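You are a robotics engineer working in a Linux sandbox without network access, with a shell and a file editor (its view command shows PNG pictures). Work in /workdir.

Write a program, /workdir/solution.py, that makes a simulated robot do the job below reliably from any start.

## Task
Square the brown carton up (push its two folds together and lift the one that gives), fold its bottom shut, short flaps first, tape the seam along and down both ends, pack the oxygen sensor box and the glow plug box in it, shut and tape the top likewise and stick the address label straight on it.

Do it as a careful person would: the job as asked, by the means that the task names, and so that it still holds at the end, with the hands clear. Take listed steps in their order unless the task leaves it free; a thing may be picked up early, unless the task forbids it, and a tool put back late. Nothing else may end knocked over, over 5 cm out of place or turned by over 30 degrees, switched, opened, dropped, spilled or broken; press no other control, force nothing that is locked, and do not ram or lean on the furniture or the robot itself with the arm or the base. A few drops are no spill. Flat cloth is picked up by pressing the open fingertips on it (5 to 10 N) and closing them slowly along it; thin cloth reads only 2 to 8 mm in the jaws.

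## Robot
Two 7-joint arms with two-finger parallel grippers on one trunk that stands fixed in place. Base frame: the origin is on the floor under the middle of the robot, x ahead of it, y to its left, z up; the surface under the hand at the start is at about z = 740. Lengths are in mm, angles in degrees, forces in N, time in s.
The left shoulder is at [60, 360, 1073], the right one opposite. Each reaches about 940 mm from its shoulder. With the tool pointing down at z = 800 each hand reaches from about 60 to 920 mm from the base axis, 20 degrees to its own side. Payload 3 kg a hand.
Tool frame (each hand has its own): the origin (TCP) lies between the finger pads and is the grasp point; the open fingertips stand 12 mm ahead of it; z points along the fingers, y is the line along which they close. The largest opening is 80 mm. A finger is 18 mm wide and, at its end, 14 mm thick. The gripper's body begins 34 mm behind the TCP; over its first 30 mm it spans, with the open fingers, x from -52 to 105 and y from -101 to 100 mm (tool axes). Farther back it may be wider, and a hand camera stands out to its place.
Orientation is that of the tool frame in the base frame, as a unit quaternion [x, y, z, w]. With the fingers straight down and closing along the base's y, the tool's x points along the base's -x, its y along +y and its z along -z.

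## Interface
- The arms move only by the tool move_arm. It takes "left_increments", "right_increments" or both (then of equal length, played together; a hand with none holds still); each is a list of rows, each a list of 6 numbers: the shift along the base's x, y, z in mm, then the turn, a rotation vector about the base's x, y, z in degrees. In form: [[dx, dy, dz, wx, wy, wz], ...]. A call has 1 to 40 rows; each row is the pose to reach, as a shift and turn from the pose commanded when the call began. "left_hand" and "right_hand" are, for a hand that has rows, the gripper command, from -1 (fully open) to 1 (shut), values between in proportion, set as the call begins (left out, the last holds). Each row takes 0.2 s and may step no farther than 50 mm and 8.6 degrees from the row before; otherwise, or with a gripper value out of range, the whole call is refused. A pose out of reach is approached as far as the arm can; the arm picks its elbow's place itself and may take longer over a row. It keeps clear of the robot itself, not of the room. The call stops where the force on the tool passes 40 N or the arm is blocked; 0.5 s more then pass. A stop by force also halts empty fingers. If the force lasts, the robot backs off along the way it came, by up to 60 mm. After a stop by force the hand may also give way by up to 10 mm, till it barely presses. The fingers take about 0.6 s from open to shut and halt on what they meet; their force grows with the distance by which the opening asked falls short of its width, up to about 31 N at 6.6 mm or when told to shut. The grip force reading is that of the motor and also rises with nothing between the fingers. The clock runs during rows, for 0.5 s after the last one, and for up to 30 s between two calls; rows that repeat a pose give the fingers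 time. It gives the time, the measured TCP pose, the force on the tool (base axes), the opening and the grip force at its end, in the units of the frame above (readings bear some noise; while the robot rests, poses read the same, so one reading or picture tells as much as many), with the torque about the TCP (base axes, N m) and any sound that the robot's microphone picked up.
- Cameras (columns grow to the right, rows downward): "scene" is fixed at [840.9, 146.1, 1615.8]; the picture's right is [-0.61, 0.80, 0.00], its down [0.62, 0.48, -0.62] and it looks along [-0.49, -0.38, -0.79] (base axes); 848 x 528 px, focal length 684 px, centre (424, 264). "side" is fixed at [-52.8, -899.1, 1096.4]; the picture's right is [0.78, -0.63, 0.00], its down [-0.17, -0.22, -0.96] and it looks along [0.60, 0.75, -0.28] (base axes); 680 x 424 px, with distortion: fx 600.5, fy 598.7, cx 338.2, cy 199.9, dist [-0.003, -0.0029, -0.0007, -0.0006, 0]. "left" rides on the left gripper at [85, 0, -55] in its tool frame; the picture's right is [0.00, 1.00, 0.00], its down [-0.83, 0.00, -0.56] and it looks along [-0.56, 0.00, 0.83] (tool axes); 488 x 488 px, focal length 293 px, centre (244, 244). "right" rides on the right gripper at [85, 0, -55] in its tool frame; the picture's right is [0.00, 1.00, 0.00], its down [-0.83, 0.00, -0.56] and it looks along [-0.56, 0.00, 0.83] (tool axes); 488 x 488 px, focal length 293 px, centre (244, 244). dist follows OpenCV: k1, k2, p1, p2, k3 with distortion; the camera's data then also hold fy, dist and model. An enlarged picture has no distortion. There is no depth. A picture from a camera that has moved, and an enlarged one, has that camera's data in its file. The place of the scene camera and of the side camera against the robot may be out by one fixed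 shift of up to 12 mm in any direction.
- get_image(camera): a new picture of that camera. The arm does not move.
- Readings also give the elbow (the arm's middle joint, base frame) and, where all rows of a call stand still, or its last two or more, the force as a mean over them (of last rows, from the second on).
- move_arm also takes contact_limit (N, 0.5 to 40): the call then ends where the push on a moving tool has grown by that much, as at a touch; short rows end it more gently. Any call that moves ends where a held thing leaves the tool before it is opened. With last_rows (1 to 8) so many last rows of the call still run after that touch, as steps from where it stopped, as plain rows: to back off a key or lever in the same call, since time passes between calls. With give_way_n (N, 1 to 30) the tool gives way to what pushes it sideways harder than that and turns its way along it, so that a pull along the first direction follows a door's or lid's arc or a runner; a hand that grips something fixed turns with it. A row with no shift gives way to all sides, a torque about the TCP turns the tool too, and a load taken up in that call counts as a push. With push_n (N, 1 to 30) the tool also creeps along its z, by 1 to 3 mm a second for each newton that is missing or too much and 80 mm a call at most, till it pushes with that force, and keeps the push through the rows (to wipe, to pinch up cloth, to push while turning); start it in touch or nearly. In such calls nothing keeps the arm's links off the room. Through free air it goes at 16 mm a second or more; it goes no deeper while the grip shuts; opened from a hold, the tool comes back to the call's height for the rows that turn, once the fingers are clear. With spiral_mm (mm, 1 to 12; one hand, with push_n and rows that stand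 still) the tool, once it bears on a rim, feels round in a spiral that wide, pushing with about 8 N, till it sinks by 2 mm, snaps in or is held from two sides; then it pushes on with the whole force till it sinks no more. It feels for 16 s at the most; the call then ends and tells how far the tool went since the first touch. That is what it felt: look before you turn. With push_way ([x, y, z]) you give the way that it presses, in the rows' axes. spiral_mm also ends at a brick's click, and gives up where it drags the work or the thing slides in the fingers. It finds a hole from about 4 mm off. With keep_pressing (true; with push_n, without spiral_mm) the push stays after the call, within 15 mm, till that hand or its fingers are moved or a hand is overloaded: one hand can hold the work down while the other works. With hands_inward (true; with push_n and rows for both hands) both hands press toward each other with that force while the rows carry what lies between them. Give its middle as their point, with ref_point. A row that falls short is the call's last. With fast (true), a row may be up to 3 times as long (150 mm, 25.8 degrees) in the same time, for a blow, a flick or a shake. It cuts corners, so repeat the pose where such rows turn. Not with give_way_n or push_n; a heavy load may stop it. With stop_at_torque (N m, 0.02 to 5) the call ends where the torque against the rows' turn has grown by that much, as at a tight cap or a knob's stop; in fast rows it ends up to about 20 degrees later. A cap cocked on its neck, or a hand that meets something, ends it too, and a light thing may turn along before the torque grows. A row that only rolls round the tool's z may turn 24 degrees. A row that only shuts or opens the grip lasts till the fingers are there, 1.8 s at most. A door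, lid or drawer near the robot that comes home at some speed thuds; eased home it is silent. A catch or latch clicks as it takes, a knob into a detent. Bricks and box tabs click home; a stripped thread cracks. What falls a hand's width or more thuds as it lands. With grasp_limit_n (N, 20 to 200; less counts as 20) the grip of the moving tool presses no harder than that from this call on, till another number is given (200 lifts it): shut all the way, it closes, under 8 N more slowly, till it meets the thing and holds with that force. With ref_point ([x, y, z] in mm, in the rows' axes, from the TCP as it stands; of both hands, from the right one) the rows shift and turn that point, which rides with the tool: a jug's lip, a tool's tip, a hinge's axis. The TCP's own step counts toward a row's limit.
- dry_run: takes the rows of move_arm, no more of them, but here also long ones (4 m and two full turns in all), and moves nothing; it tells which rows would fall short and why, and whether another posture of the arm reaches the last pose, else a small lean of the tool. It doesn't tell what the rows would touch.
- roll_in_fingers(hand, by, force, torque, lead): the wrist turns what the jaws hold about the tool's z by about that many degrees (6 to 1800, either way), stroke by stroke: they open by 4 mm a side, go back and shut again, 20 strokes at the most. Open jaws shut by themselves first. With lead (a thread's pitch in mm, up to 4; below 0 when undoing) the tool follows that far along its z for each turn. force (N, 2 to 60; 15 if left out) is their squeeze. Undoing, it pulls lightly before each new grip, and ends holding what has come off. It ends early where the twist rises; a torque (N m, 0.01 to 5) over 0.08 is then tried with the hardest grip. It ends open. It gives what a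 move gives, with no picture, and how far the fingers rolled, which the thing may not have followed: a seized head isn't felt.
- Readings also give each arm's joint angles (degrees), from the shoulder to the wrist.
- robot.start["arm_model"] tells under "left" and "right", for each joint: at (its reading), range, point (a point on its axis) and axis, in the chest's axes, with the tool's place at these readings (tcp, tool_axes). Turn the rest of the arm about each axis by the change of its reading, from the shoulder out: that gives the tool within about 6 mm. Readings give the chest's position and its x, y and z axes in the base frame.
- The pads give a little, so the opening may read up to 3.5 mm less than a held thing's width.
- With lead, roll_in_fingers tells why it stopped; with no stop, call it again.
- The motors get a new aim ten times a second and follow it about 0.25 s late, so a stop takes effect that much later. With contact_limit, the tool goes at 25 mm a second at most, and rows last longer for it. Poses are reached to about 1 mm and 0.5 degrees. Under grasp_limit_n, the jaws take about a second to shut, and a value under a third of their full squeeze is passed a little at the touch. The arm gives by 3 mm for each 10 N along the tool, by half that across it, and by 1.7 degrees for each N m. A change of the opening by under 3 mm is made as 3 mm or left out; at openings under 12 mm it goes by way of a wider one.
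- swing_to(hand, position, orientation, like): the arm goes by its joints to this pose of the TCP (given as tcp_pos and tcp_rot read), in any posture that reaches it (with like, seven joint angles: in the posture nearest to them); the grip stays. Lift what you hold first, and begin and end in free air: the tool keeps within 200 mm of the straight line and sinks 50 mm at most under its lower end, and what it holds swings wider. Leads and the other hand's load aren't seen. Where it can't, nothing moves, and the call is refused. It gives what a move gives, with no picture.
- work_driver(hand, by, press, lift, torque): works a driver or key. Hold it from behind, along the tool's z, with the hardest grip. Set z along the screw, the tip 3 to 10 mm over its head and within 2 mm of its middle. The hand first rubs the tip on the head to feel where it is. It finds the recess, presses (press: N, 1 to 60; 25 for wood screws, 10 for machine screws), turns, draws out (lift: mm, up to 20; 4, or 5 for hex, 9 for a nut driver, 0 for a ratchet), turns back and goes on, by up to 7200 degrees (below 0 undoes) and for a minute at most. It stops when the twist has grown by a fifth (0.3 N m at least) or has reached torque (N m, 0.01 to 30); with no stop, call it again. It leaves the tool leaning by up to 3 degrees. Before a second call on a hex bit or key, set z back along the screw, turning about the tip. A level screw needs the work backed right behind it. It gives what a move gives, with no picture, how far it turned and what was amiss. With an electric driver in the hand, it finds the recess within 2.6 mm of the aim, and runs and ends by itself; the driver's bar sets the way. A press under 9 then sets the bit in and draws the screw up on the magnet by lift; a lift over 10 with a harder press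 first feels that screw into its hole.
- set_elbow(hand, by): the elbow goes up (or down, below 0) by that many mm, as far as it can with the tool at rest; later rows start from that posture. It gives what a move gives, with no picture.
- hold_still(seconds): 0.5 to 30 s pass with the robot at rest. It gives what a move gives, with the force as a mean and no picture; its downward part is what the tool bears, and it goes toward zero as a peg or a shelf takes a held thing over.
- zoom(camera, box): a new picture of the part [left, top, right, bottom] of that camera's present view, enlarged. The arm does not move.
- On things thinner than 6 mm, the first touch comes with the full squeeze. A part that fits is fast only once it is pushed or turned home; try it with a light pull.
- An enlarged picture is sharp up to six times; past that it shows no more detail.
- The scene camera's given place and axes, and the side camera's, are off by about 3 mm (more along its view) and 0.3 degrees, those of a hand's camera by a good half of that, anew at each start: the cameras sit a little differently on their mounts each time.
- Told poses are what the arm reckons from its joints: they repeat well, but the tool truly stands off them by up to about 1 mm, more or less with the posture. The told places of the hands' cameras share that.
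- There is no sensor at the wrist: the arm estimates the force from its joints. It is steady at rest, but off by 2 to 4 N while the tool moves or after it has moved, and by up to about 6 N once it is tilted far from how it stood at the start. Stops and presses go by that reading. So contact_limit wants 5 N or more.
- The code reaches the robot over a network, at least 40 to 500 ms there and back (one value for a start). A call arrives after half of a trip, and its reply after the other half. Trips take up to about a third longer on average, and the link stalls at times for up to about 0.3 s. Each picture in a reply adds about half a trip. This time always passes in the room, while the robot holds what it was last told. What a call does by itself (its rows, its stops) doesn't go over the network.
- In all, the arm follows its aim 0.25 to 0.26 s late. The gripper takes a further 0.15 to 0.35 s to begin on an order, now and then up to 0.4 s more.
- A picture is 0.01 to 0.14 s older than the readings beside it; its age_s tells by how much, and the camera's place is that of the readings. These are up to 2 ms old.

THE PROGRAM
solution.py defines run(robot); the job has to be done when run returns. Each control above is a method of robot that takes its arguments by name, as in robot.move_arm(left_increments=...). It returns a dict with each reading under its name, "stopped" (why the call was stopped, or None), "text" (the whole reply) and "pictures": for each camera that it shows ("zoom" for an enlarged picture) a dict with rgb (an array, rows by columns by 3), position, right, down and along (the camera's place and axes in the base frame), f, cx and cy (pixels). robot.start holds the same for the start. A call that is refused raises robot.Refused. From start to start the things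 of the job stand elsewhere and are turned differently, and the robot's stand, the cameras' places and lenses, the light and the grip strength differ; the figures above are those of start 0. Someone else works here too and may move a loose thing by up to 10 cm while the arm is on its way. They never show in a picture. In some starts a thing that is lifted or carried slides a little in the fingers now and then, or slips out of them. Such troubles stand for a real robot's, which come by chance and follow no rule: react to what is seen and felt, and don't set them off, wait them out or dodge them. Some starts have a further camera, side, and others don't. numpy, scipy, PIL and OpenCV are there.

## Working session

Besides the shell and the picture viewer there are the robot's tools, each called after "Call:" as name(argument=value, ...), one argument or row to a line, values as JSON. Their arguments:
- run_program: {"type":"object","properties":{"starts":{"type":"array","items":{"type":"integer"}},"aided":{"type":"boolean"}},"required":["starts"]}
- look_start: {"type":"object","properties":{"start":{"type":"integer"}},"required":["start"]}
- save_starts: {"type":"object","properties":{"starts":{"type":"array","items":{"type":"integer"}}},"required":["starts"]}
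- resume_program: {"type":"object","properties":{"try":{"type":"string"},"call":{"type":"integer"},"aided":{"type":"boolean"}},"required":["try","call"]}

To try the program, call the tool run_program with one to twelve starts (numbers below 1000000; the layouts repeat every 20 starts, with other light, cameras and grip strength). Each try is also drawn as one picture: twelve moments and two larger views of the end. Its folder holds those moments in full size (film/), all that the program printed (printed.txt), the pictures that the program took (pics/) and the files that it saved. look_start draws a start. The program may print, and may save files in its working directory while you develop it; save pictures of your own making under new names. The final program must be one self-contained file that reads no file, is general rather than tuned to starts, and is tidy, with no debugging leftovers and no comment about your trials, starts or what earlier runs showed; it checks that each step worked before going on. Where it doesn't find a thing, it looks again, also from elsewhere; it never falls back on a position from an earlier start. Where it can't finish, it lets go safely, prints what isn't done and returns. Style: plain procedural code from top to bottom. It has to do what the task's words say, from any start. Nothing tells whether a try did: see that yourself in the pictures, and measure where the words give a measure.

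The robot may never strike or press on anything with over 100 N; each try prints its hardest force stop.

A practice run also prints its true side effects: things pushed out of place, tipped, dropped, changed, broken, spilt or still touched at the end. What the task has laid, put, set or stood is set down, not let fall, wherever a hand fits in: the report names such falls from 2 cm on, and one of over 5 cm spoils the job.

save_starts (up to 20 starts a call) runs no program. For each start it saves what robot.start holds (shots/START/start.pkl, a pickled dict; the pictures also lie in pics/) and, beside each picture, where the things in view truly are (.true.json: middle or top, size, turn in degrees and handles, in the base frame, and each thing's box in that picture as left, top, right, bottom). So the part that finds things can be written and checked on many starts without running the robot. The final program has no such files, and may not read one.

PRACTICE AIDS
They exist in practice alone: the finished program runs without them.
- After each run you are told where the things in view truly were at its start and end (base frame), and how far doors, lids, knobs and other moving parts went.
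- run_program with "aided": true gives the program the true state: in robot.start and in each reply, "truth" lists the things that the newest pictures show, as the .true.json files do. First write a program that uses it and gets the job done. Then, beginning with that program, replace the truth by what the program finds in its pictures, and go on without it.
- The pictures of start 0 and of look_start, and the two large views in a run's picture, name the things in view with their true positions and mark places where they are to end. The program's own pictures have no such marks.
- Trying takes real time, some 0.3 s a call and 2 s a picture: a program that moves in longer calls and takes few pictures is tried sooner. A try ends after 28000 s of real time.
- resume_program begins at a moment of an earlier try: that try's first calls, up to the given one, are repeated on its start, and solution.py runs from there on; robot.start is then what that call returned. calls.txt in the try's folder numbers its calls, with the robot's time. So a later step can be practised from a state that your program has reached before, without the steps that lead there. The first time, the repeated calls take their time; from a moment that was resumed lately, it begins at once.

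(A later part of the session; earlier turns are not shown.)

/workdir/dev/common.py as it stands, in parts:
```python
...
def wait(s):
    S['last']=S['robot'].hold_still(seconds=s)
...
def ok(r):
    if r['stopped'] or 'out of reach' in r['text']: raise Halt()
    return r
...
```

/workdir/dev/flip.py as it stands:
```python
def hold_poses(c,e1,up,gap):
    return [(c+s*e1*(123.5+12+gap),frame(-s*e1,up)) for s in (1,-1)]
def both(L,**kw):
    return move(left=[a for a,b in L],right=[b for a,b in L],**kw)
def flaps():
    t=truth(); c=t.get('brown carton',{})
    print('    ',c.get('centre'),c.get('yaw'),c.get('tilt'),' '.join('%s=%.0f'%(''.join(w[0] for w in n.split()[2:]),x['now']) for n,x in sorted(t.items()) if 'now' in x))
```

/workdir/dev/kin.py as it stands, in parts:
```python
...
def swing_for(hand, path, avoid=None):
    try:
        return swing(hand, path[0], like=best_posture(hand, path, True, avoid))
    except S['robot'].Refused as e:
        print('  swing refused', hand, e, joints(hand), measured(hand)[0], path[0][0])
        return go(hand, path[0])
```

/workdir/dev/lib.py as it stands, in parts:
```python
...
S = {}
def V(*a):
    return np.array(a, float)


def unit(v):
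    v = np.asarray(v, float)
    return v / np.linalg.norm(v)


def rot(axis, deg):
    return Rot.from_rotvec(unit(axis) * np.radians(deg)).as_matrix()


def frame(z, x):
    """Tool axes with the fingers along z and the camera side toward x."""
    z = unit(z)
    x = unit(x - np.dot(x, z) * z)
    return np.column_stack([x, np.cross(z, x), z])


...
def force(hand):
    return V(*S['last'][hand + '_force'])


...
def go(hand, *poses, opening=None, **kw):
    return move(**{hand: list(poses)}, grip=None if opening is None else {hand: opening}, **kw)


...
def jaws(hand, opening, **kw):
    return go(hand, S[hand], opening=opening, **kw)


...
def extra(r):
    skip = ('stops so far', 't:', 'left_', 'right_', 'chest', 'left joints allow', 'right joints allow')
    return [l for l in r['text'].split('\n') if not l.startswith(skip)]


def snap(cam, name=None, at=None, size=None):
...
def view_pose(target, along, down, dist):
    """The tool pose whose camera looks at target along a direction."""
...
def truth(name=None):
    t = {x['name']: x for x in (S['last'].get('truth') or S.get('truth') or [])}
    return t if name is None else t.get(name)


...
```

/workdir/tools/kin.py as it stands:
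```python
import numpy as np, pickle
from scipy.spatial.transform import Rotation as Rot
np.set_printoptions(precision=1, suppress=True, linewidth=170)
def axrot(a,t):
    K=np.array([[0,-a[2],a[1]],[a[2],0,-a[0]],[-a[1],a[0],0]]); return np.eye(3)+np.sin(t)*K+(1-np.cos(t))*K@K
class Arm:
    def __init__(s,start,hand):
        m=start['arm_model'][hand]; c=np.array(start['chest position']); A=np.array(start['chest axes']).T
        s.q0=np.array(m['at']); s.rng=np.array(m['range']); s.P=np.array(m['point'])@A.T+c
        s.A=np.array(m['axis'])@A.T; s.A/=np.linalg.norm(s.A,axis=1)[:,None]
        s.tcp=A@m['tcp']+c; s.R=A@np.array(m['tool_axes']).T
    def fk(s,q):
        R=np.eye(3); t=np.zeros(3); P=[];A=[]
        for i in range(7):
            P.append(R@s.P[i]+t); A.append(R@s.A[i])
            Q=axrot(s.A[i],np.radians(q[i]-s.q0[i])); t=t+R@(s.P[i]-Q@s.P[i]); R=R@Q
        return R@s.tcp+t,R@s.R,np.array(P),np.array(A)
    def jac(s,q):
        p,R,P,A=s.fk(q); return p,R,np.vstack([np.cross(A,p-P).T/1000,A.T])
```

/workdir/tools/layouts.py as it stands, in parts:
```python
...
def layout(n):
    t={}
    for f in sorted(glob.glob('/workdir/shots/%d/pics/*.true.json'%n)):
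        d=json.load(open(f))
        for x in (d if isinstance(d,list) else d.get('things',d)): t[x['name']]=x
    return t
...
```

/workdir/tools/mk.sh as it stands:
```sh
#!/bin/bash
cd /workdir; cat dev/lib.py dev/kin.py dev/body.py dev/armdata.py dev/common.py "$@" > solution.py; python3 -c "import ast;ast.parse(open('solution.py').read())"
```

View /workdir/out/layouts.png

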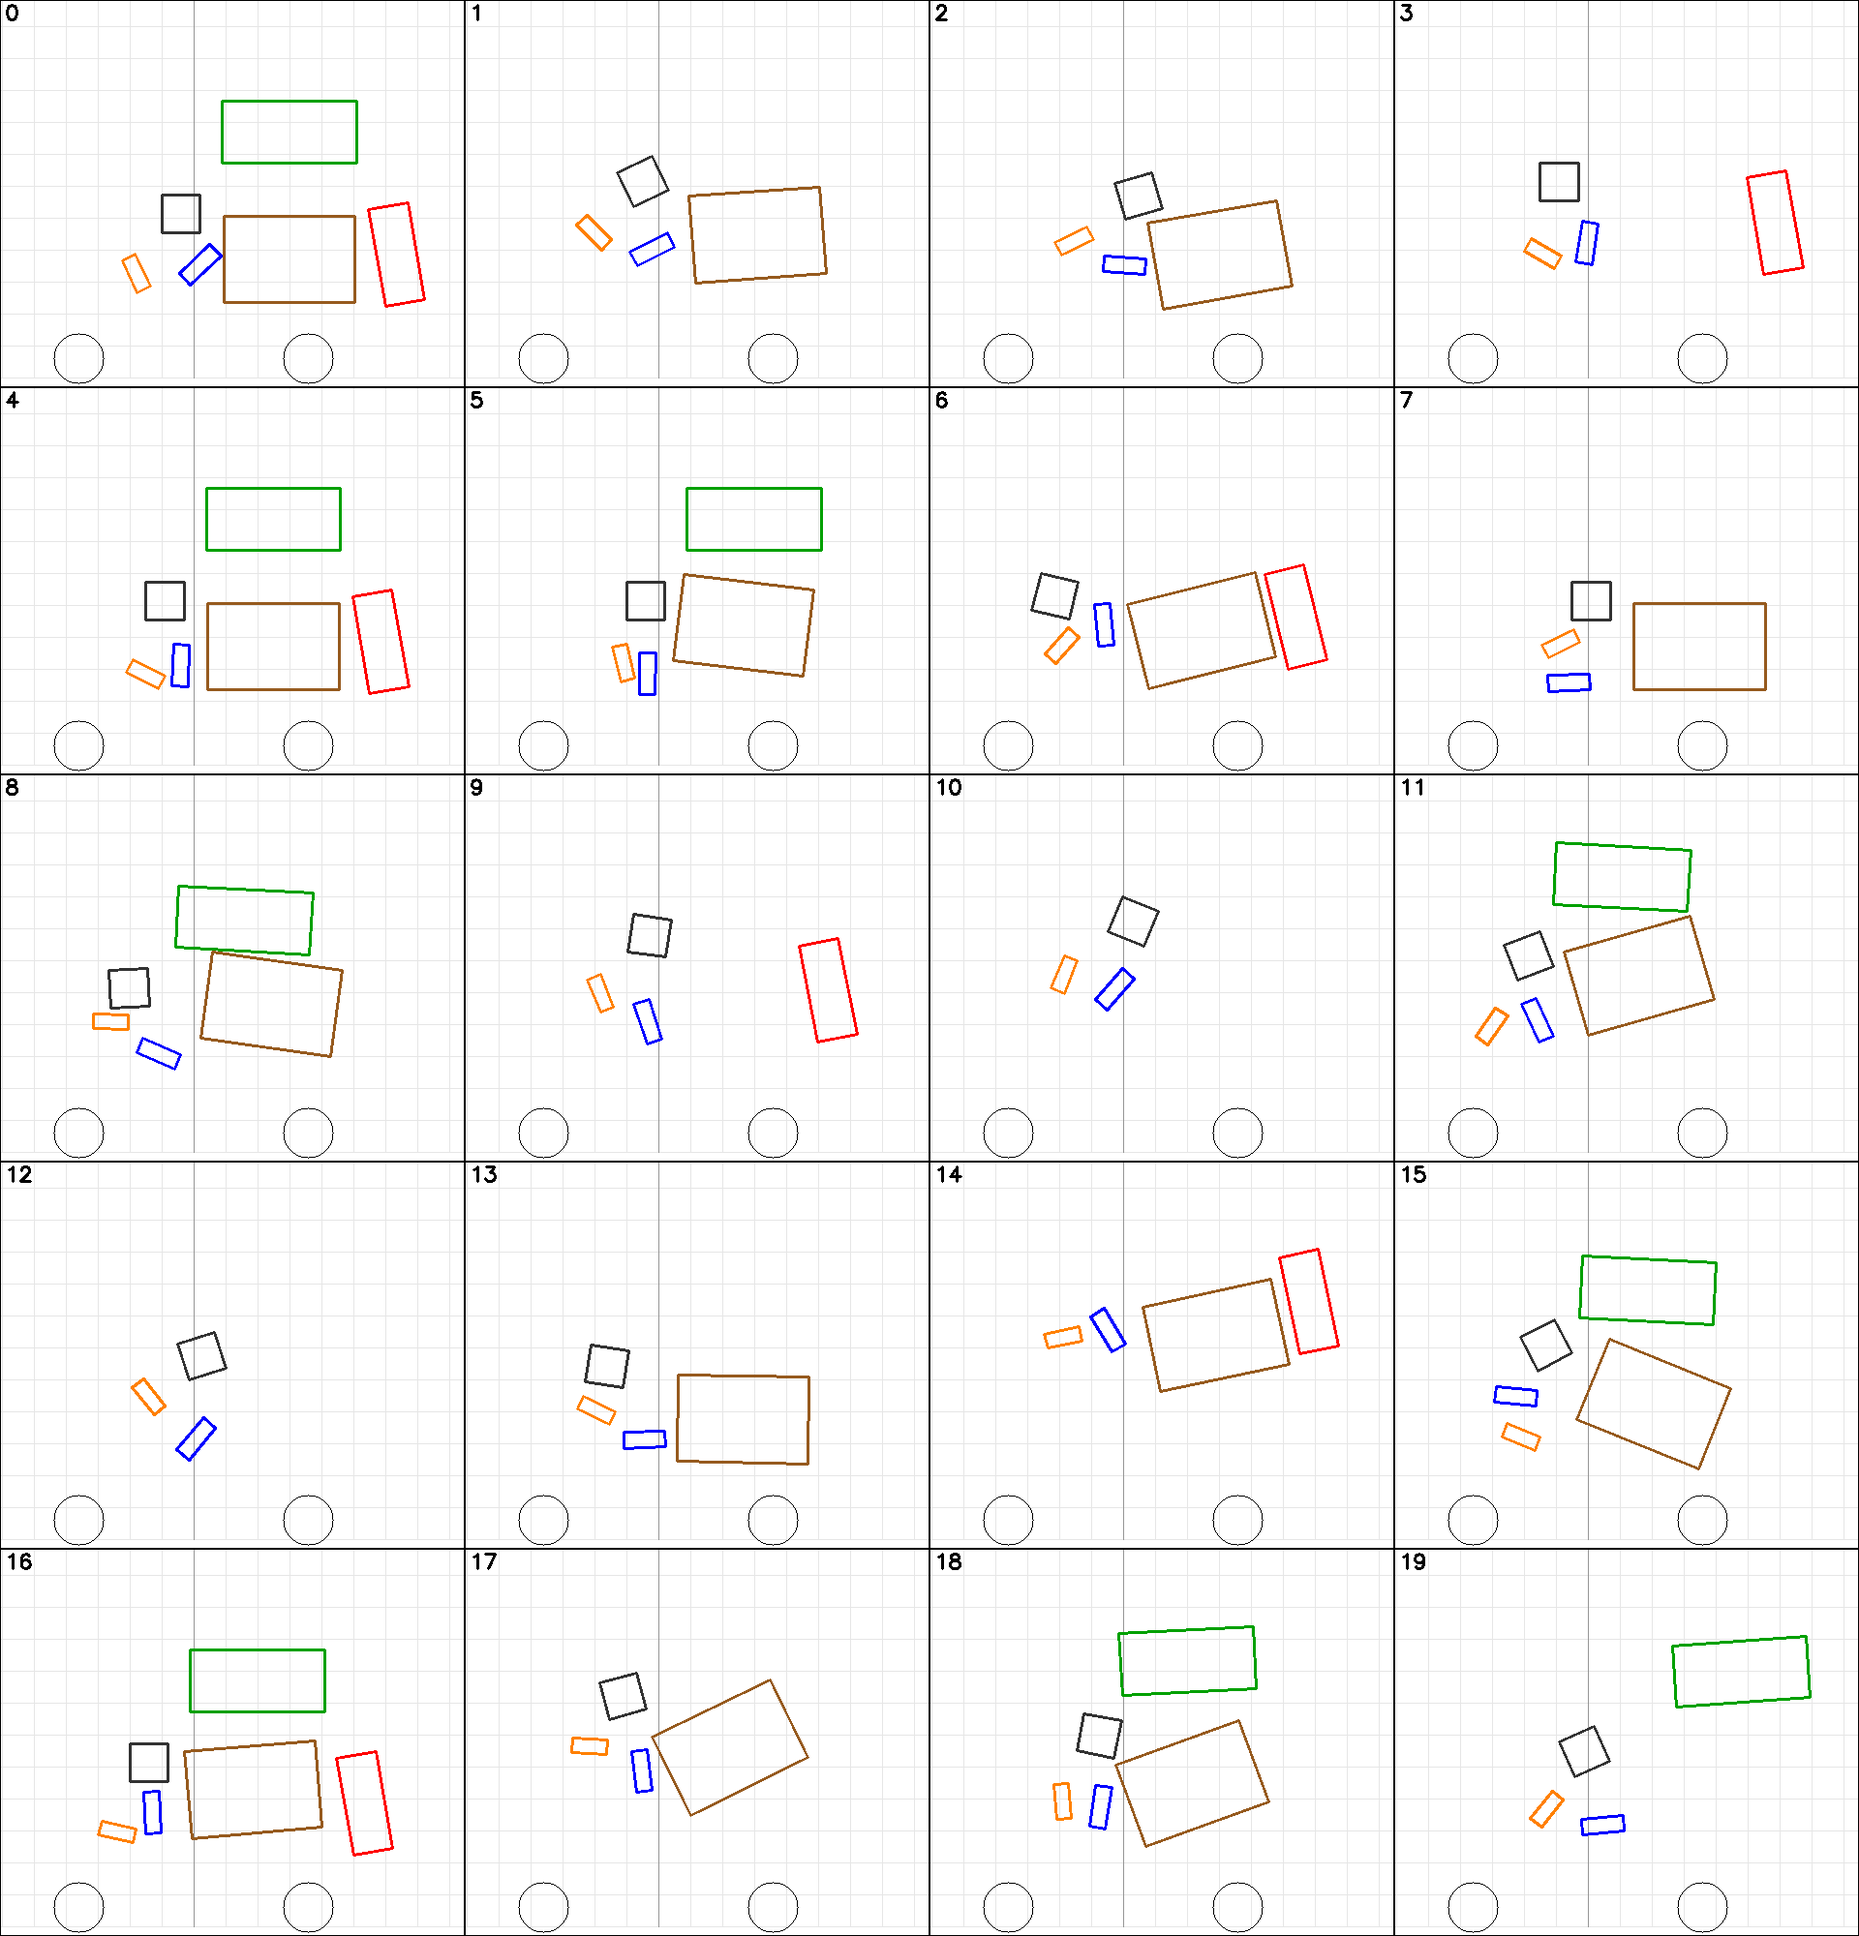

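```bash
cd /workdir; cat tools/layouts.py; cat tools/tile.py; cat tools/rect.py; python3 tools/tile.py out/scenes.png 4 480 $(for i in $(seq 0 19); do ls shots/$i/pics/*scene.png; done)
```

```text
import json,glob,numpy as np,cv2
def layout(n):
    t={}
    for f in sorted(glob.glob('/workdir/shots/%d/pics/*.true.json'%n)):
        d=json.load(open(f))
        for x in (d if isinstance(d,list) else d.get('things',d)): t[x['name']]=x
    return t
if __name__=='__main__':
    ims=[]
    for n in range(20):
        t=layout(n); im=np.full((400,480,3),255,np.uint8); s=0.33
        P=lambda x,y:(int(200-y*s),int(390-x*s))
        def rect(c,a,b,yaw,col):
            u=np.array([np.cos(np.radians(yaw)),np.sin(np.radians(yaw))]); v=np.array([-u[1],u[0]])
            pts=[P(*(np.array(c[:2])+u*i*a/2+v*j*b/2)) for i,j in((1,1),(1,-1),(-1,-1),(-1,1))]
            cv2.polylines(im,[np.array(pts)],True,col,2)
        for x in range(0,1200,100): cv2.line(im,P(x,700),P(x,-900),(230,230,230))
        for y in range(-900,700,100): cv2.line(im,P(0,y),P(1200,y),(230,230,230) if y else (150,150,150))
        for y in (360,-360): cv2.circle(im,P(60,y),int(80*s),(0,0,0),1)
        row=[n]
        for k,col in (('oxygen sensor box',(255,0,0)),('glow plug box',(0,128,255)),('label feeder',(50,50,50)),('red tape gun',(0,0,255)),('leaflet',(0,160,0))):
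            if k in t: rect(t[k]['centre'],t[k]['size'][0],t[k]['size'][1],t[k]['yaw'],col); row.append((k[:3],[int(v) for v in t[k]['centre'][:2]],int(t[k]['yaw'])))
        c=t.get('brown carton')
        if c:
            y=np.radians(c['yaw']); m=np.array(c['centre'][:2])+85*np.array([np.cos(y),np.sin(y)]); rect(m,410,272,c['yaw'],(30,90,150)); row.append(('car',[int(v) for v in m],int(c['yaw'])))
        print(*row)
        cv2.putText(im,str(n),(5,20),0,0.7,(0,0,0),2); cv2.rectangle(im,(0,0),(479,399),(0,0,0)); ims.append(im)
    cv2.imwrite('/workdir/out/layouts.png',np.vstack([np.hstack(ims[i:i+4]) for i in range(0,20,4)]))
import sys
from PIL import Image, ImageDraw
out=sys.argv[1]; cols=int(sys.argv[2]); w=int(sys.argv[3]); fs=sys.argv[4:]
ims=[Image.open(f).convert('RGB') for f in fs]
ims=[im.resize((w,int(im.height*w/im.width)),Image.LANCZOS) for im in ims]
rows=[ims[i:i+cols] for i in range(0,len(ims),cols)]
H=sum(max(i.height for i in r) for r in rows)
W=Image.new('RGB',(w*cols,H)); y=0; k=0
for r in rows:
    for j,im in enumerate(r):
        W.paste(im,(j*w,y)); ImageDraw.Draw(W).text((j*w+3,y+3),fs[k].split('/')[-1][:-4],fill=(0,255,0)); k+=1
    y+=max(i.height for i in r)
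W.save(out)
import json, numpy as np, cv2
from PIL import Image
def load(p):
    c={k:(np.array(v) if isinstance(v,list) else v) for k,v in json.load(open(p+'.json')).items()}
    c['rgb']=np.array(Image.open(p+'.png').convert('RGB')); return c
def proj(c,P):
    d=np.asarray(P,float)-c['position']; z=d@c['along']
    return np.stack([c['cx']+c['f']*(d@c['right'])/z, c['cy']+c.get('fy',c['f'])*(d@c['down'])/z],-1)
def back(c,uv,z):
    d=c['along']+c['right']*(uv[0]-c['cx'])/c['f']+c['down']*(uv[1]-c['cy'])/c.get('fy',c['f'])
    return c['position']+d*(z-c['position'][2])/d[2]
def rectify(c,o,a,b,ra,rb,s,grid=10):
    A,B=np.meshgrid(np.arange(ra[0],ra[1],1/s),np.arange(rb[1],rb[0],-1/s))
    P=np.asarray(o,float)+A[...,None]*a+B[...,None]*b
    uv=proj(c,P).astype(np.float32)-0.5
    im=cv2.remap(c['rgb'],uv[...,0],uv[...,1],cv2.INTER_CUBIC)
    if grid:
        ov=im.copy()
        for x in range(int(np.ceil(ra[0]/grid))*grid,int(ra[1]),grid):
            cv2.line(ov,(int((x-ra[0])*s),0),(int((x-ra[0])*s),9999),(0,255,255) if x%(5*grid) else (0,255,0),1)
            if x%(2*grid)==0: cv2.putText(im,str(x),(int((x-ra[0])*s)+2,12),0,0.4,(255,255,0)); cv2.putText(ov,str(x),(int((x-ra[0])*s)+2,12),0,0.4,(255,255,0))
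        for y in range(int(np.ceil(rb[0]/grid))*grid,int(rb[1]),grid):
            cv2.line(ov,(0,int((rb[1]-y)*s)),(9999,int((rb[1]-y)*s)),(0,255,255) if y%(5*grid) else (0,255,0),1)
            if y%(2*grid)==0: cv2.putText(im,str(y),(2,int((rb[1]-y)*s)-2),0,0.4,(255,255,0)); cv2.putText(ov,str(y),(2,int((rb[1]-y)*s)-2),0,0.4,(255,255,0))
        im=cv2.addWeighted(im,0.7,ov,0.3,0)
    return im
```

View /workdir/out/scenes.png

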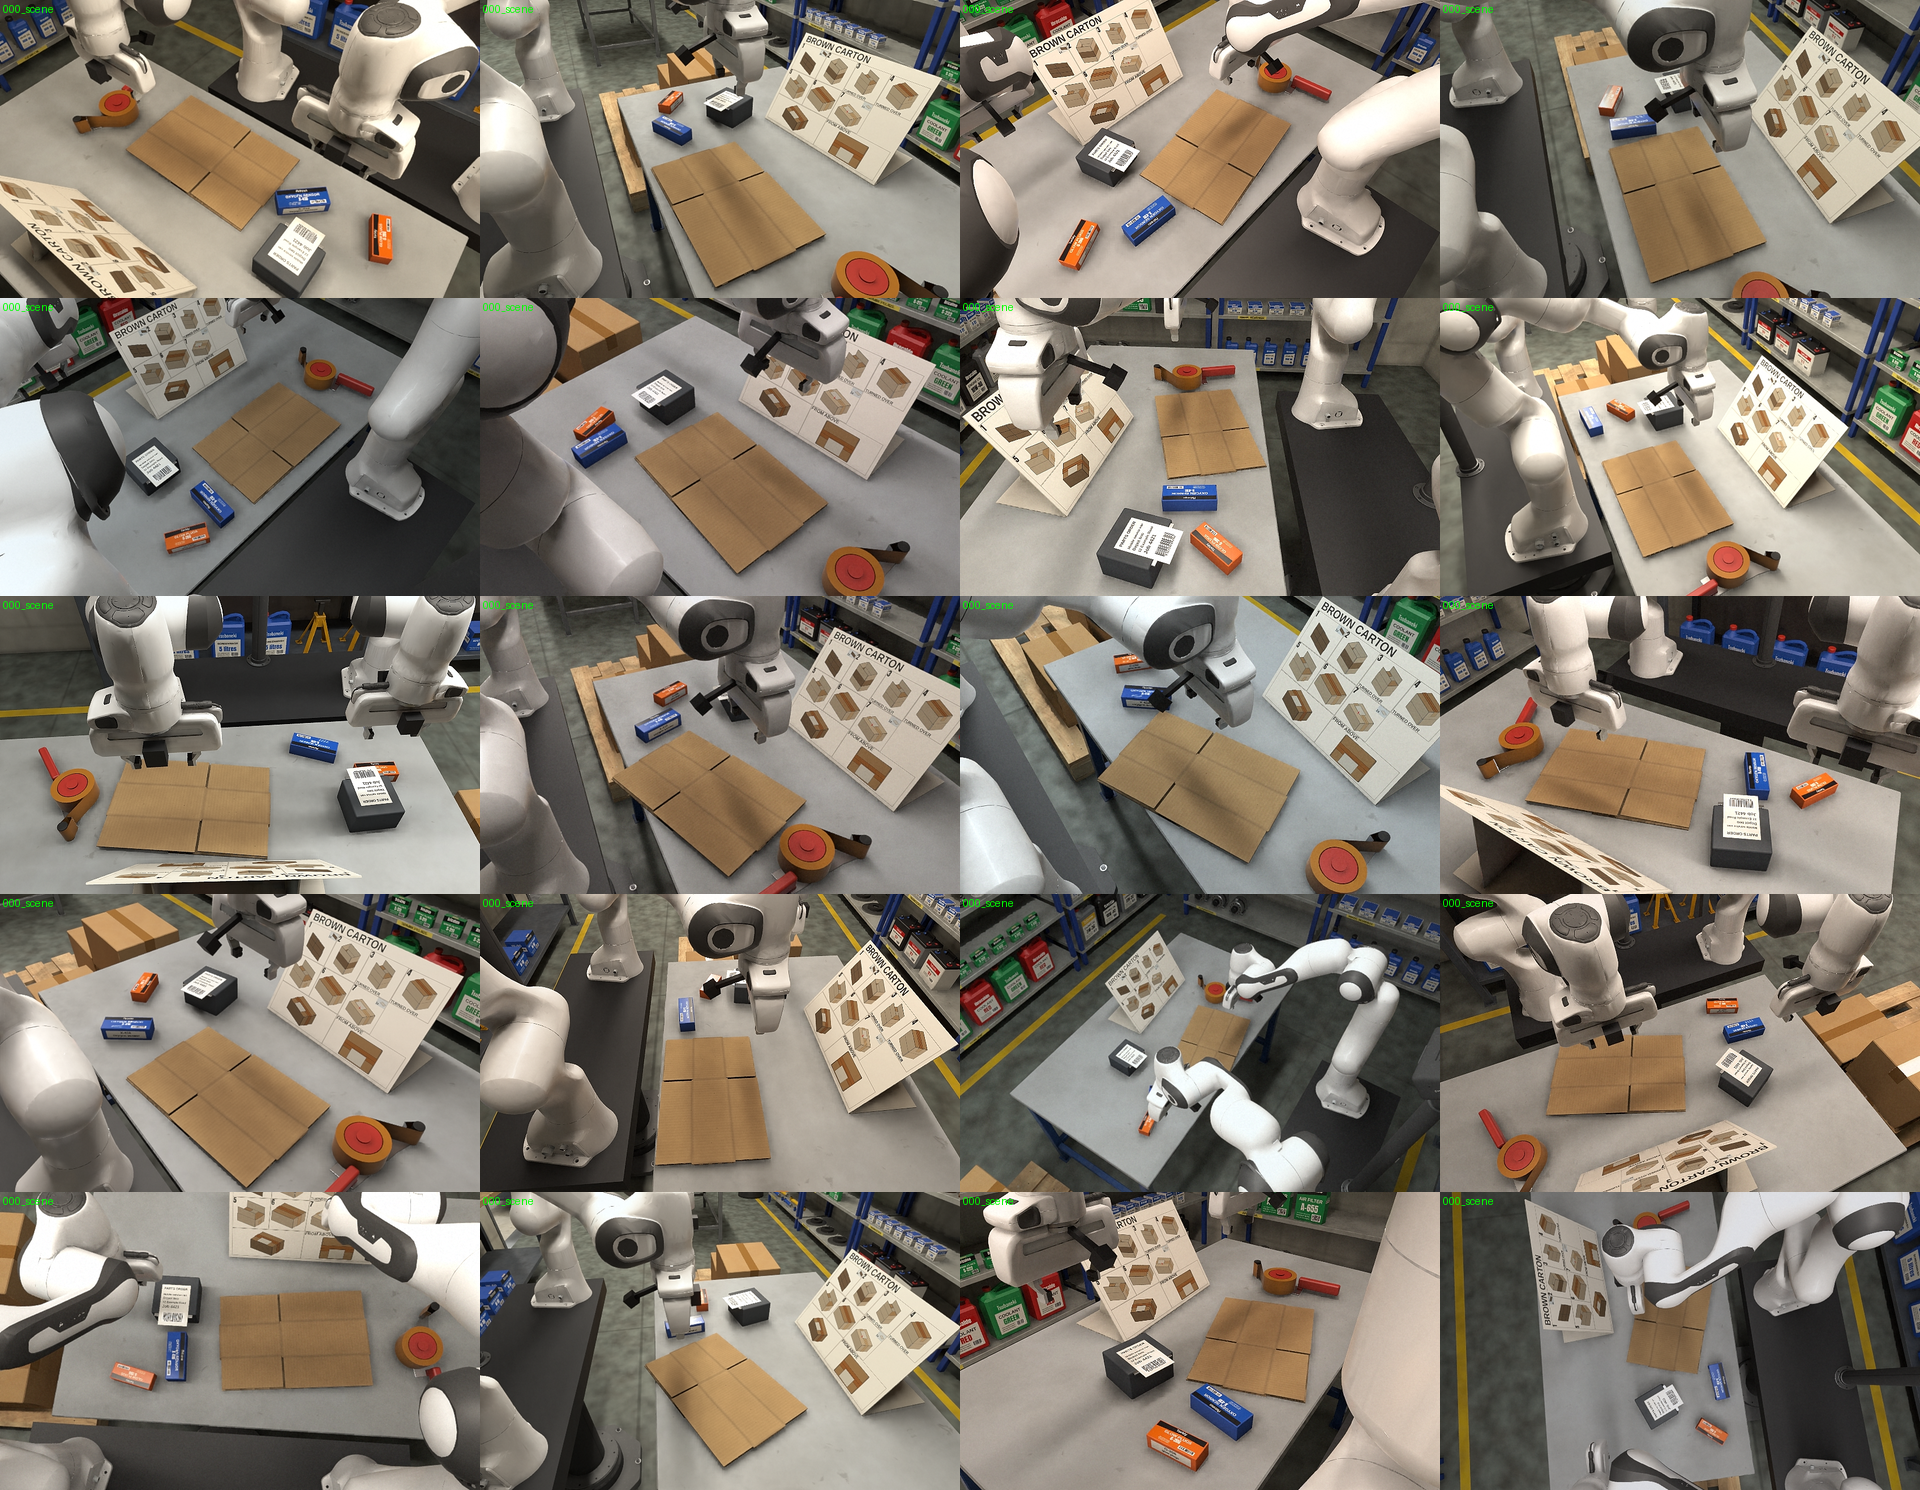

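```bash
cd /workdir; for r in 009 010 011 012; do echo "#### $r"; awk '/^def run|^def main/{p=1} p' runs/${r}_start4/solution.py | tail -n 32; tail -n 22 runs/${r}_start4/printed.txt | cut -c1-170; done 2>&1 | head -170
```

```text
#### 009
def run(robot):
    begin(robot)
    c=V(*truth('brown carton')['centre']); s=-Y
    O=V(c[0],c[1]+120,743.5)
    l,r=sq_poses(O,s,2,0,0,0,7)
    move(left=(l[0]+100*Z,l[1]),right=(r[0]+100*Z,r[1]),grip={'left':40,'right':40})
    move(left=l,right=r,step=15)
    def P(a,gap=0):
        return sq_poses(O,s,a,np.interp(a,[2,8,20,40],[7,7,3,0.5]),np.interp(a,[15,70],[0,95]),np.interp(a,[35,75],[0,26]),gap)
    l,r=P(2); move(left=l,right=r,step=3); line('sq')
    prev=2
    for a in (8,20,40,60,75,90,100,110,118):
        ps=[P(b) for b in np.linspace(prev,a,7)[1:]]; prev=a
        move(left=[p[0] for p in ps],right=[p[1] for p in ps],step=8); line('a%d'%a)
    snap('scene','a',at=(370,-250,800),size=450)
    for a in (110,100,90,80,70):
        l,r=P(a); move(right=r,step=5); line('back%d'%a)
    shift('right',(0,-30,50)); line('off')
    shift('left',(0,20,100)); line('off')
    S['last']=robot.hold_still(seconds=20); line('20s')
    snap('scene','rel',at=(370,-250,800),size=450)
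sq Fl [-0.2 19.1  6.9] Fr [ -1.  -18.9   3.3] a 2.3 [370.0, -165.0, 742.0] 0 -90.0
a8 Fl [-0.1 19.5  7.2] Fr [ -1.4 -20.2   2.1] a 7.9 [371.0, -164.0, 742.0] 0 -90.0
a20 Fl [-0.9 10.4  2.7] Fr [-3.3 -8.4  0.8] a 19.7 [370.0, -172.0, 742.0] 0 -90.0
a40 Fl [ 1.1  3.4 -1.6] Fr [-0.7 -4.5  2.1] a 38.0 [370.0, -206.0, 743.0] 0 -90.0
a60 Fl [ 1.4  4.1 -0.9] Fr [-0.3 -4.2  1. ] a 60.4 [370.0, -240.0, 745.0] 1 -90.0
a75 Fl [1.1 2.7 0.3] Fr [-1.3 -1.9  1.2] a 76.3 [370.0, -258.0, 746.0] 2 -90.0
a90 Fl [0.6 2.8 3.2] Fr [-1.9 -2.5  2. ] a 90.2 [370.0, -260.0, 742.0] 0 -90.0
a100 Fl [-1.   6.1 -0.5] Fr [-1.4 -6.   3.3] a 89.6 [370.0, -257.0, 767.0] 12 -90.0
a110 Fl [-0.2  3.1 -0.5] Fr [-1.3 -2.1  3.5] a 110.3 [371.0, -257.0, 744.0] 1 -90.0
a118 Fl [ 0.   1.9 -0.6] Fr [-3.3 -1.9  2.6] a 116.8 [370.0, -250.0, 746.0] 2 -90.0
back110 Fl [0.  0.4 0.8] Fr [-2.5 -0.6  1.6] a 100.8 [371.0, -233.0, 742.0] 0 -90.0
back100 Fl [-0.4  0.3  0.6] Fr [-1.1  0.6  0.2] a 88.7 [371.0, -227.0, 742.0] 0 -90.0
back90 Fl [-0.3  0.5  0.7] Fr [-1.   1.   1.9] a 78.8 [371.0, -226.0, 742.0] 0 -90.0
back80 Fl [-0.4  0.4  0.6] Fr [-1.7 -0.7  2. ] a 66.9 [371.0, -226.0, 742.0] 0 -90.0
back70 Fl [-0.4  0.3  0.7] Fr [-2.8  2.8  0.4] a 51.9 [371.0, -226.0, 742.0] 0 -90.0
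off Fl [-0.5  0.4  0.2] Fr [-1.9  1.4 -0.6] a 51.9 [371.0, -226.0, 742.0] 0 -90.0
off Fl [0.2 0.  0. ] Fr [-2.5  1.1 -0.2] a 51.9 [371.0, -226.0, 742.0] 0 -90.0
20s Fl [0.3 0.1 0. ] Fr [-2.5  1.1 -0.2] a 51.9 [371.0, -226.0, 742.0] 0 -90.0
#### 010
def run(robot):
    begin(robot)
    line('start')
    for k in range(3):
        wait(10); line('held')
    for k in range(8):
        shift('right',(0,-12,1.5 if k<4 else 12)); line('r')
    shift('right',(0,-20,60)); line('off')
    for k in range(3):
        wait(10); line('free')
start Fl [ 0.   1.9 -0.6] Fr [-3.3 -1.9  2.6] a 116.8 [370.0, -250.0, 746.0] 2 -90.0
held Fl [ 0.   1.8 -0.3] Fr [-3.4 -1.7  2.6] a 116.7 [370.0, -250.0, 746.0] 2 -90.0
held Fl [ 0.   2.  -0.7] Fr [-3.4 -1.9  2.6] a 116.7 [370.0, -250.0, 746.0] 2 -90.0
held Fl [ 0.1  2.  -0.5] Fr [-3.4 -1.9  2.7] a 116.7 [370.0, -250.0, 746.0] 2 -90.0
r Fl [-0.6  0.5  0.7] Fr [-1.9  0.   1.5] a 109.9 [370.0, -247.0, 742.0] 0 -90.0
r Fl [-0.6  0.4  0.7] Fr [-2.7 -1.3  1.2] a 105.2 [370.0, -247.0, 742.0] 0 -90.0
r Fl [-0.6  0.4  0.7] Fr [-2.8 -2.   1.9] a 100.5 [370.0, -247.0, 742.0] 0 -90.0
r Fl [-0.2  0.6  0.7] Fr [-2.5 -0.1  2.5] a 95.7 [370.0, -246.0, 742.0] 0 -90.0
r Fl [-0.2  0.3  0.7] Fr [-2.1  0.1  0.8] a 91.0 [370.0, -246.0, 742.0] 0 -90.0
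r Fl [-0.2  0.4  0.7] Fr [-2.4  1.2 -1.4] a 85.1 [370.0, -245.0, 742.0] 0 -90.0
r Fl [-0.6  0.5  0.9] Fr [-1.7  1.7  0.5] a 64.8 [370.0, -245.0, 742.0] 0 -90.0
r Fl [-0.7  0.7  1. ] Fr [-0.9  0.2  0.5] a 61.5 [370.0, -245.0, 742.0] 0 -90.0
off Fl [0.4 1.3 0.8] Fr [-2.2  0.2  0.3] a 61.5 [370.0, -245.0, 742.0] 0 -90.0
free Fl [-0.1  1.5  0.8] Fr [-2.3  0.   0.4] a 61.5 [370.0, -245.0, 742.0] 0 -90.0
free Fl [0.1 1.5 0.7] Fr [-2.2  0.1  0.5] a 61.5 [370.0, -245.0, 742.0] 0 -90.0
free Fl [0.  1.5 0.6] Fr [-2.2  0.1  0.4] a 61.5 [370.0, -245.0, 742.0] 0 -90.0
#### 011
def run(robot):
    begin(robot)
    c=V(*truth('brown carton')['centre']); s=-Y
    O=V(c[0],c[1]+120,743.5)
    P=lambda a,gap=0: sq_poses(O,s,a,gap)
    l,r=P(2,13)
    move(left=(l[0]+100*Z,l[1]),right=(r[0]+100*Z,r[1]),grip={'left':40,'right':40})
    move(left=l,right=r,step=15)
    l,r=P(2); move(left=l,right=r,step=3); line('sq')
    prev=2
    for a in (8,20,40,60,75,90,98):
        ps=[P(b) for b in np.linspace(prev,a,7)[1:]]; prev=a
        move(left=[p[0] for p in ps],right=[p[1] for p in ps],step=8); line('a%d'%a)
    shift('left',(0,30,10)); line('lo')
    shift('left',(0,100,200)); line('lo')
    for a in (110,125,140):
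        ps=[P(b) for b in np.linspace(prev,a,7)[1:]]; prev=a
        move(right=[p[1] for p in ps],step=8); line('a%d'%a)
    snap('scene','a',at=(370,-300,800),size=450)
    wait(1)
    for a in (125,110,100,90,80):
        ps=[P(b,2) for b in np.linspace(prev,a,4)[1:]]; prev=a
        move(right=[(p[1][0]+Z*3,p[1][1]) for p in ps],step=8); line('back%d'%a)
    shift('right',(0,-30,50)); line('off')
    wait(20); line('20s')
    snap('scene','rel',at=(370,-300,800),size=450)
sq Fl [ 1.8 17.3  5.8] Fr [ -1.  -18.7   2.7] a 2.2 [370.0, -164.0, 742.0] 0 -90.0
a8 Fl [ 1.6 17.3  5.1] Fr [ -1.4 -16.2   0.9] a 8.2 [370.0, -164.0, 742.0] 0 -90.0
a20 Fl [0.  9.  1.9] Fr [-3.5 -8.   0.9] a 20.3 [370.0, -175.0, 742.0] 0 -90.0
a40 Fl [1.  3.5 0.2] Fr [-1.2 -3.7  0.6] a 38.0 [370.0, -216.0, 743.0] 1 -90.0
a60 Fl [2.1 4.4 1.4] Fr [-0.9 -4.8  0.3] a 59.1 [370.0, -260.0, 742.0] 0 -90.0
a75 Fl [0.6 9.6 6.5] Fr [-2.7 -6.7 -0.6] a 71.8 [370.0, -287.0, 742.0] 0 -90.0
a90 Fl [ 1.7 11.4  8.2] Fr [-1.7 -6.9  4.7] a 86.9 [371.0, -308.0, 742.0] 0 -90.0
a98 Fl [-0.1  6.7  4. ] Fr [-1.7 -3.4  7. ] a 97.9 [371.0, -314.0, 742.0] 0 -90.0
lo Fl [0.7 0.1 0.2] Fr [-0.8 -1.1  2.7] a 98.0 [371.0, -314.0, 742.0] 0 -90.0
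lo Fl [0.9 0.3 0.8] Fr [-1.1  0.1  0.5] a 33.8 [371.0, -223.0, 742.0] 0 -90.0
a110 Fl [0.6 0.2 1.4] Fr [-1.   1.2  0.6] a 33.8 [371.0, -223.0, 742.0] 0 -90.0
a125 Fl [-0.5 -0.2  1.5] Fr [-2.3 -1.6 -0.2] a 33.8 [371.0, -223.0, 742.0] 0 -90.0
a140 Fl [-0.4 -0.3  1.3] Fr [-1.2  0.4  1.1] a 33.8 [371.0, -223.0, 742.0] 0 -90.0
back125 Fl [-0.7  0.   1.4] Fr [-3.2  3.  -1.8] a 33.8 [371.0, -223.0, 742.0] 0 -90.0
back110 Fl [-0.8  0.4  1. ] Fr [-3.1  0.9 -1.7] a 33.8 [371.0, -223.0, 742.0] 0 -90.0
back100 Fl [-0.9  0.3  1.1] Fr [-2.2  0.7 -1. ] a 33.8 [371.0, -223.0, 742.0] 0 -90.0
back90 Fl [-0.3  0.8  0.8] Fr [-1.6  0.7 -1. ] a 33.8 [371.0, -223.0, 742.0] 0 -90.0
back80 Fl [-0.3  1.   0.9] Fr [-1.1  0.8 -0.8] a 33.8 [371.0, -223.0, 742.0] 0 -90.0
off Fl [0.  0.8 0.9] Fr [-2.4  0.3  1.1] a 33.8 [371.0, -223.0, 742.0] 0 -90.0
20s Fl [0.1 1.  1. ] Fr [-2.4  0.2  0.9] a 33.8 [371.0, -223.0, 742.0] 0 -90.0
#### 012
def run(robot):
    begin(robot)
    s=-Y; O=V(370,-45,743.5)
    S['left'],S['right']=sq_poses(O,s,98)
    O=O+s*150
    P=lambda a,d: sq_right(O,s,a,32,0.7,d)
    go('right',P(98,5)); line('press')
    shift('left',(0,30,10)); line('lo')
    prev=98
    for a in (110,):
        go('right',*[P(b,5) for b in np.linspace(prev,a,7)[1:]],step=8); line('a%d'%a); prev=a
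    shift('left',(0,100,200)); line('lo')
    for a in (125,140,150):
        go('right',*[P(b,3) for b in np.linspace(prev,a,7)[1:]],step=8); line('a%d'%a); prev=a
    snap('scene','a',at=(370,-300,800),size=450)
    wait(1)
    for a in (135,120,110,100,90,80):
        go('right',*[P(b,-2 if a<125 else 1) for b in np.linspace(prev,a,4)[1:]],step=8); line('b%d'%a); prev=a
    shift('right',(0,-30,50)); line('off')
    wait(20); line('20s')
    snap('scene','rel',at=(370,-300,800),size=450)
press Fl [-0.5  5.8  2.8] Fr [-0.9 -2.2  6. ] a 99.1 [370.0, -316.0, 742.0] 0 -90.0
lo Fl [0.  0.6 0.1] Fr [-0.7 -0.5  3.3] a 97.9 [370.0, -311.0, 742.0] 0 -90.0
a110 Fl [ 0.1  4.3 -1.7] Fr [-2.5 -4.8  1.3] a 106.3 [370.0, -297.0, 743.0] 1 -90.0
lo Fl [-0.9  0.5  0.2] Fr [-2.3 -0.5  0.9] a 104.4 [370.0, -293.0, 742.0] 0 -90.0
a125 Fl [-1.5  0.2  0.9] Fr [ 0.  -0.7 -0.5] a 117.7 [371.0, -287.0, 742.0] 0 -90.0
a140 Fl [-0.5  0.8  1.1] Fr [-1.4 -0.7  1.9] a 132.4 [371.0, -283.0, 742.0] 0 -90.0
  stopped: stopped in row 6 (right hand): the force on the tool passed its limit at 54 N (the readings are from after the stop); the commanded pose is now the measured on
a150 Fl [-0.3  0.7  0.1] Fr [-0.6 -1.3  5.2] a 135.0 [372.0, -272.0, 742.0] 0 -90.0
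b135 Fl [ 0.3  0.6 -0.7] Fr [-2.9 -0.4 -0.1] a 126.4 [370.0, -279.0, 742.0] 0 -90.0
b120 Fl [ 0.6  0.9 -0.2] Fr [-1.5  0.5 -1.4] a 109.3 [370.0, -279.0, 742.0] 0 -90.0
b110 Fl [ 0.6  0.7 -0.2] Fr [-1.4  0.3 -0.7] a 98.9 [370.0, -279.0, 742.0] 0 -90.0
b100 Fl [0.5 0.7 0.2] Fr [-3.2  0.1  0.3] a 90.5 [370.0, -279.0, 742.0] 0 -90.0
b90 Fl [0.8 0.6 0.7] Fr [-0.9  0.7 -1. ] a 90.3 [370.0, -279.0, 742.0] 0 -90.0
b80 Fl [0.6 0.6 0.7] Fr [-0.6  0.4 -1.4] a 90.3 [370.0, -279.0, 742.0] 0 -90.0
off Fl [0.9 1.  0.8] Fr [-2.6  1.  -0.7] a 90.3 [370.0, -279.0, 742.0] 0 -90.0
20s Fl [0.6 1.1 0.6] Fr [-2.8  1.6 -1. ] a 90.3 [370.0, -279.0, 742.0] 0 -90.0
```

```bash
cd /workdir; python3 - <<'EOF'
import sys; sys.path.insert(0,'tools')
from layouts import layout
for n in (1,12,19):
    t=layout(n)
    for k in ('address label','label feeder','brown carton'): print(n,t.get(k))
EOF
cat > dev/e21.py <<'EOF'
def lab(tag):
    t=truth(); print(tag,'F',force('left'),'o',S['last']['left_opening'],extra(S['last']),[(n,x['centre'],x['yaw'],x['tilt'],x['size']) for n,x in t.items() if 'address' in n],t.get('label feeder',{}).get('centre'))
def main(robot):
    L=truth('address label'); c=V(*L['centre']); d=rot(Z,L['yaw']+90)@X; side=np.cross(Z,d)
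    def P(at,p):
        z=d*np.cos(np.radians(p))-Z*np.sin(np.radians(p)); return at,frame(z,side)
    end=c-d*57
    swing_for('right',[view_pose(end,unit(side*0.9-Z*0.45),-Z,330)])
    snap('right','feeder',at=end+d*20,size=200)
    g=end+d*4
    path=[P(g-d*40+Z*120,45),P(g-d*30,45),P(g,45),P(g+Z*80-d*40,45)]
    swing_for('left',path)
    ok(go('left',path[1],opening=36)); ok(go('left',path[2],step=6)); snap('right','at',at=end+d*20,size=200); lab('at')
    jaws('left',0); wait(1); snap('right','shut',at=end+d*20,size=200); lab('shut')
    for k,(b,u) in enumerate(((0,10),(5,25),(15,50),(30,80),(40,120))):
        ok(go('left',P(g-d*b+Z*u,45),step=4)); snap('right','up%d'%k,at=end+d*20+Z*40,size=260); lab('up%d'%k)
    snap('left','own')
EOF
tools/mk.sh dev/flip.py dev/e21.py
```

```text
1 {'name': 'address label', 'centre': [590.0, 38.0, 815.0], 'size': [76.0, 114.0, 0.0], 'yaw': -65.0, 'tilt': 0, 'foot_top_z': [814.0, 816.0], 'box': [323, 164, 365, 181]}
1 {'name': 'label feeder', 'centre': [613.0, 49.0, 777.0], 'size': [120.0, 118.0, 75.0], 'yaw': -65.0, 'tilt': 0, 'foot_top_z': [740.0, 815.0], 'box': [324, 160, 376, 202]}
1 {'name': 'brown carton', 'centre': [440.0, -226.0, 742.0], 'size': [240.0, 101.0, 4.0], 'yaw': -86.0, 'tilt': 0, 'foot_top_z': [740.0, 743.0]}
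12 {'name': 'address label', 'centre': [548.0, -33.0, 815.0], 'size': [76.0, 114.0, 0.0], 'yaw': -73.0, 'tilt': 0, 'foot_top_z': [814.0, 816.0], 'box': [305, 184, 349, 196]}
12 {'name': 'label feeder', 'centre': [573.0, -26.0, 777.0], 'size': [120.0, 118.0, 75.0], 'yaw': -73.0, 'tilt': 0, 'foot_top_z': [740.0, 815.0], 'box': [309, 182, 360, 218]}
12 None
19 {'name': 'address label', 'centre': [523.0, 0.0, 815.0], 'size': [76.0, 114.0, 0.0], 'yaw': -66.0, 'tilt': 0, 'foot_top_z': [814.0, 816.0], 'box': [219, 184, 285, 202]}
19 {'name': 'label feeder', 'centre': [547.0, 11.0, 777.0], 'size': [120.0, 118.0, 75.0], 'yaw': -66.0, 'tilt': 0, 'foot_top_z': [740.0, 815.0], 'box': [225, 180, 301, 235]}
19 None
```

Call:
run_program(
  starts=[1],
  aided=true,
)

```text
start 1: the program ran to its end; ended at 8 s after 4 calls; force stops 1, the hardest at 106 N; side effects: none; picture: runs/043_start1/film.png
truly, at the start (base frame, mm): brown carton middle [440.0, -226.0, 742.0], turned -86.0 degrees; oxygen sensor box middle [401.0, 19.0, 760.0], turned 117.0 degrees; brown carton inside top [395.0, -229.0, 828.0], turned -86.0 degrees; glow plug box middle [454.0, 201.0, 757.0], turned 45.0 degrees; address label middle [590.0, 38.0, 815.0], turned -65.0 degrees; label feeder middle [613.0, 49.0, 777.0], turned -65.0 degrees; brown carton left wall middle [437.0, -191.0, 749.0], turned to 2.0 degrees (shut 90.0, open 0.0); brown carton left top flap middle [527.0, -185.0, 749.0], turned to 0.0 degrees (shut 90.0, open 0.0); brown carton front top flap middle [533.0, -220.0, 742.0], turned to 0.0 degrees (shut 90.0, open 0.0); brown carton back wall middle [450.0, -396.0, 752.0], turned to 178.0 degrees (shut 90.0, open 0.0); brown carton left bottom flap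 middle [348.0, -197.0, 749.0], turned to 0.0 degrees (shut 90.0, open 0.0); brown carton back top flap middle [544.0, -390.0, 752.0], turned to 0.0 degrees (shut 90.0, open 0.0); brown carton front bottom flap middle [346.0, -232.0, 742.0], turned to 0.0 degrees (shut 90.0, open 0.0); brown carton back bottom flap middle [357.0, -402.0, 752.0], turned to 0.0 degrees (shut 90.0, open 0.0); brown carton right wall middle [452.0, -431.0, 745.0], turned to 2.0 degrees (shut 90.0, open 0.0); brown carton right top flap middle [542.0, -425.0, 745.0], turned to -0.0 degrees (shut 90.0, open 0.0)
truly, at the end (base frame, mm): brown carton middle [440.0, -226.0, 742.0], turned -86.0 degrees; oxygen sensor box middle [402.0, 19.0, 760.0], turned 117.0 degrees; brown carton inside top [395.0, -229.0, 828.0], turned -86.0 degrees; glow plug box middle [454.0, 201.0, 757.0], turned 45.0 degrees; address label middle [590.0, 38.0, 815.0], turned -65.0 degrees; label feeder middle [613.0, 49.0, 777.0], turned -65.0 degrees; brown carton left top flap middle [527.0, -185.0, 749.0], turned to 0.0 degrees (shut 90.0, open 0.0); brown carton front top flap middle [533.0, -220.0, 742.0], turned to 0.0 degrees (shut 90.0, open 0.0); brown carton left wall middle [437.0, -191.0, 749.0], turned to 2.0 degrees (shut 90.0, open 0.0); leaflet middle [861.0, -196.0, 873.0], turned -77.0 degrees; brown carton back top flap middle [544.0, -390.0, 752.0], turned to 0.0 degrees (shut 90.0, open 0.0); brown carton left bottom flap middle [348.0, -197.0, 749.0], turned to 0.0 degrees (shut 90.0, open 0.0); brown carton right top flap middle [542.0, -425.0, 745.0], turned to -0.0 degrees (shut 90.0, open 0.0); brown carton front bottom flap middle [346.0, -232.0, 742.0], turned to 0.0 degrees (shut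 90.0, open 0.0); brown carton back wall middle [450.0, -396.0, 752.0], turned to 178.0 degrees (shut 90.0, open 0.0); brown carton right wall middle [452.0, -431.0, 745.0], turned to 2.0 degrees (shut 90.0, open 0.0)
truly, parts that move: brown carton left wall turns from 90 (shut) to 0 (open) degrees: 2 at the start, 2 to 2 on the way, 2 at the end; brown carton left top flap turns from 90 (shut) to 0 (open) degrees: 0 at the start, 0 to 0 on the way, 0 at the end; brown carton front top flap turns from 90 (shut) to 0 (open) degrees: 0 at the start, 0 to 0 on the way, 0 at the end; brown carton back wall turns from 90 (shut) to 0 (open) degrees: 178 at the start, 178 to 178 on the way, 178 at the end; brown carton left bottom flap turns from 90 (shut) to 0 (open) degrees: 0 at the start, 0 to 0 on the way, 0 at the end; brown carton back top flap turns from 90 (shut) to 0 (open) degrees: 0 at the start, 0 to 0 on the way, 0 at the end; brown carton front bottom flap turns from 90 (shut) to 0 (open) degrees: 0 at the start, 0 to 0 on the way, 0 at the end; brown carton back bottom flap turns from 90 (shut) to 0 (open) degrees: 0 at the start, 0 to 0 on the way, 0 at the end
    right score 0.0 miss 0.0 room 0 [ -3.  58.  -2.  83.  72. 115.  37.] -> [ -3.  58.  -2.  83.  72. 115.  37.]
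    left score 11.3 miss 0.0 room 0 [ 22.  16.  26. 126. -72.  53.  36.] -> [ 23.  21.  25. 125. -77.  52.  41.]
  stopped: stopped in row 4 (left hand): the force on the tool passed its limit at 106 N (the readings are from after the stop); the commanded pose is now the measured one
HALT
halt t=8 | l p[514.   3. 820.] F[-1.5  1.4  1. ] o36.3 | r p[ 635. -194.  886.] F[ 1.4 -4.7  0.4] o80.0 ['stopped in row 4 (left hand): the force on the tool passed its limit at 106 N (the readings are from after the stop); the commanded pose is now the measured one']
     [440.0, -226.0, 742.0] -86.0 0 btf=0 bw=178 fbf=0 ftf=0 lbf=0 ltf=0 lw=2 rtf=-0 rw=2
```

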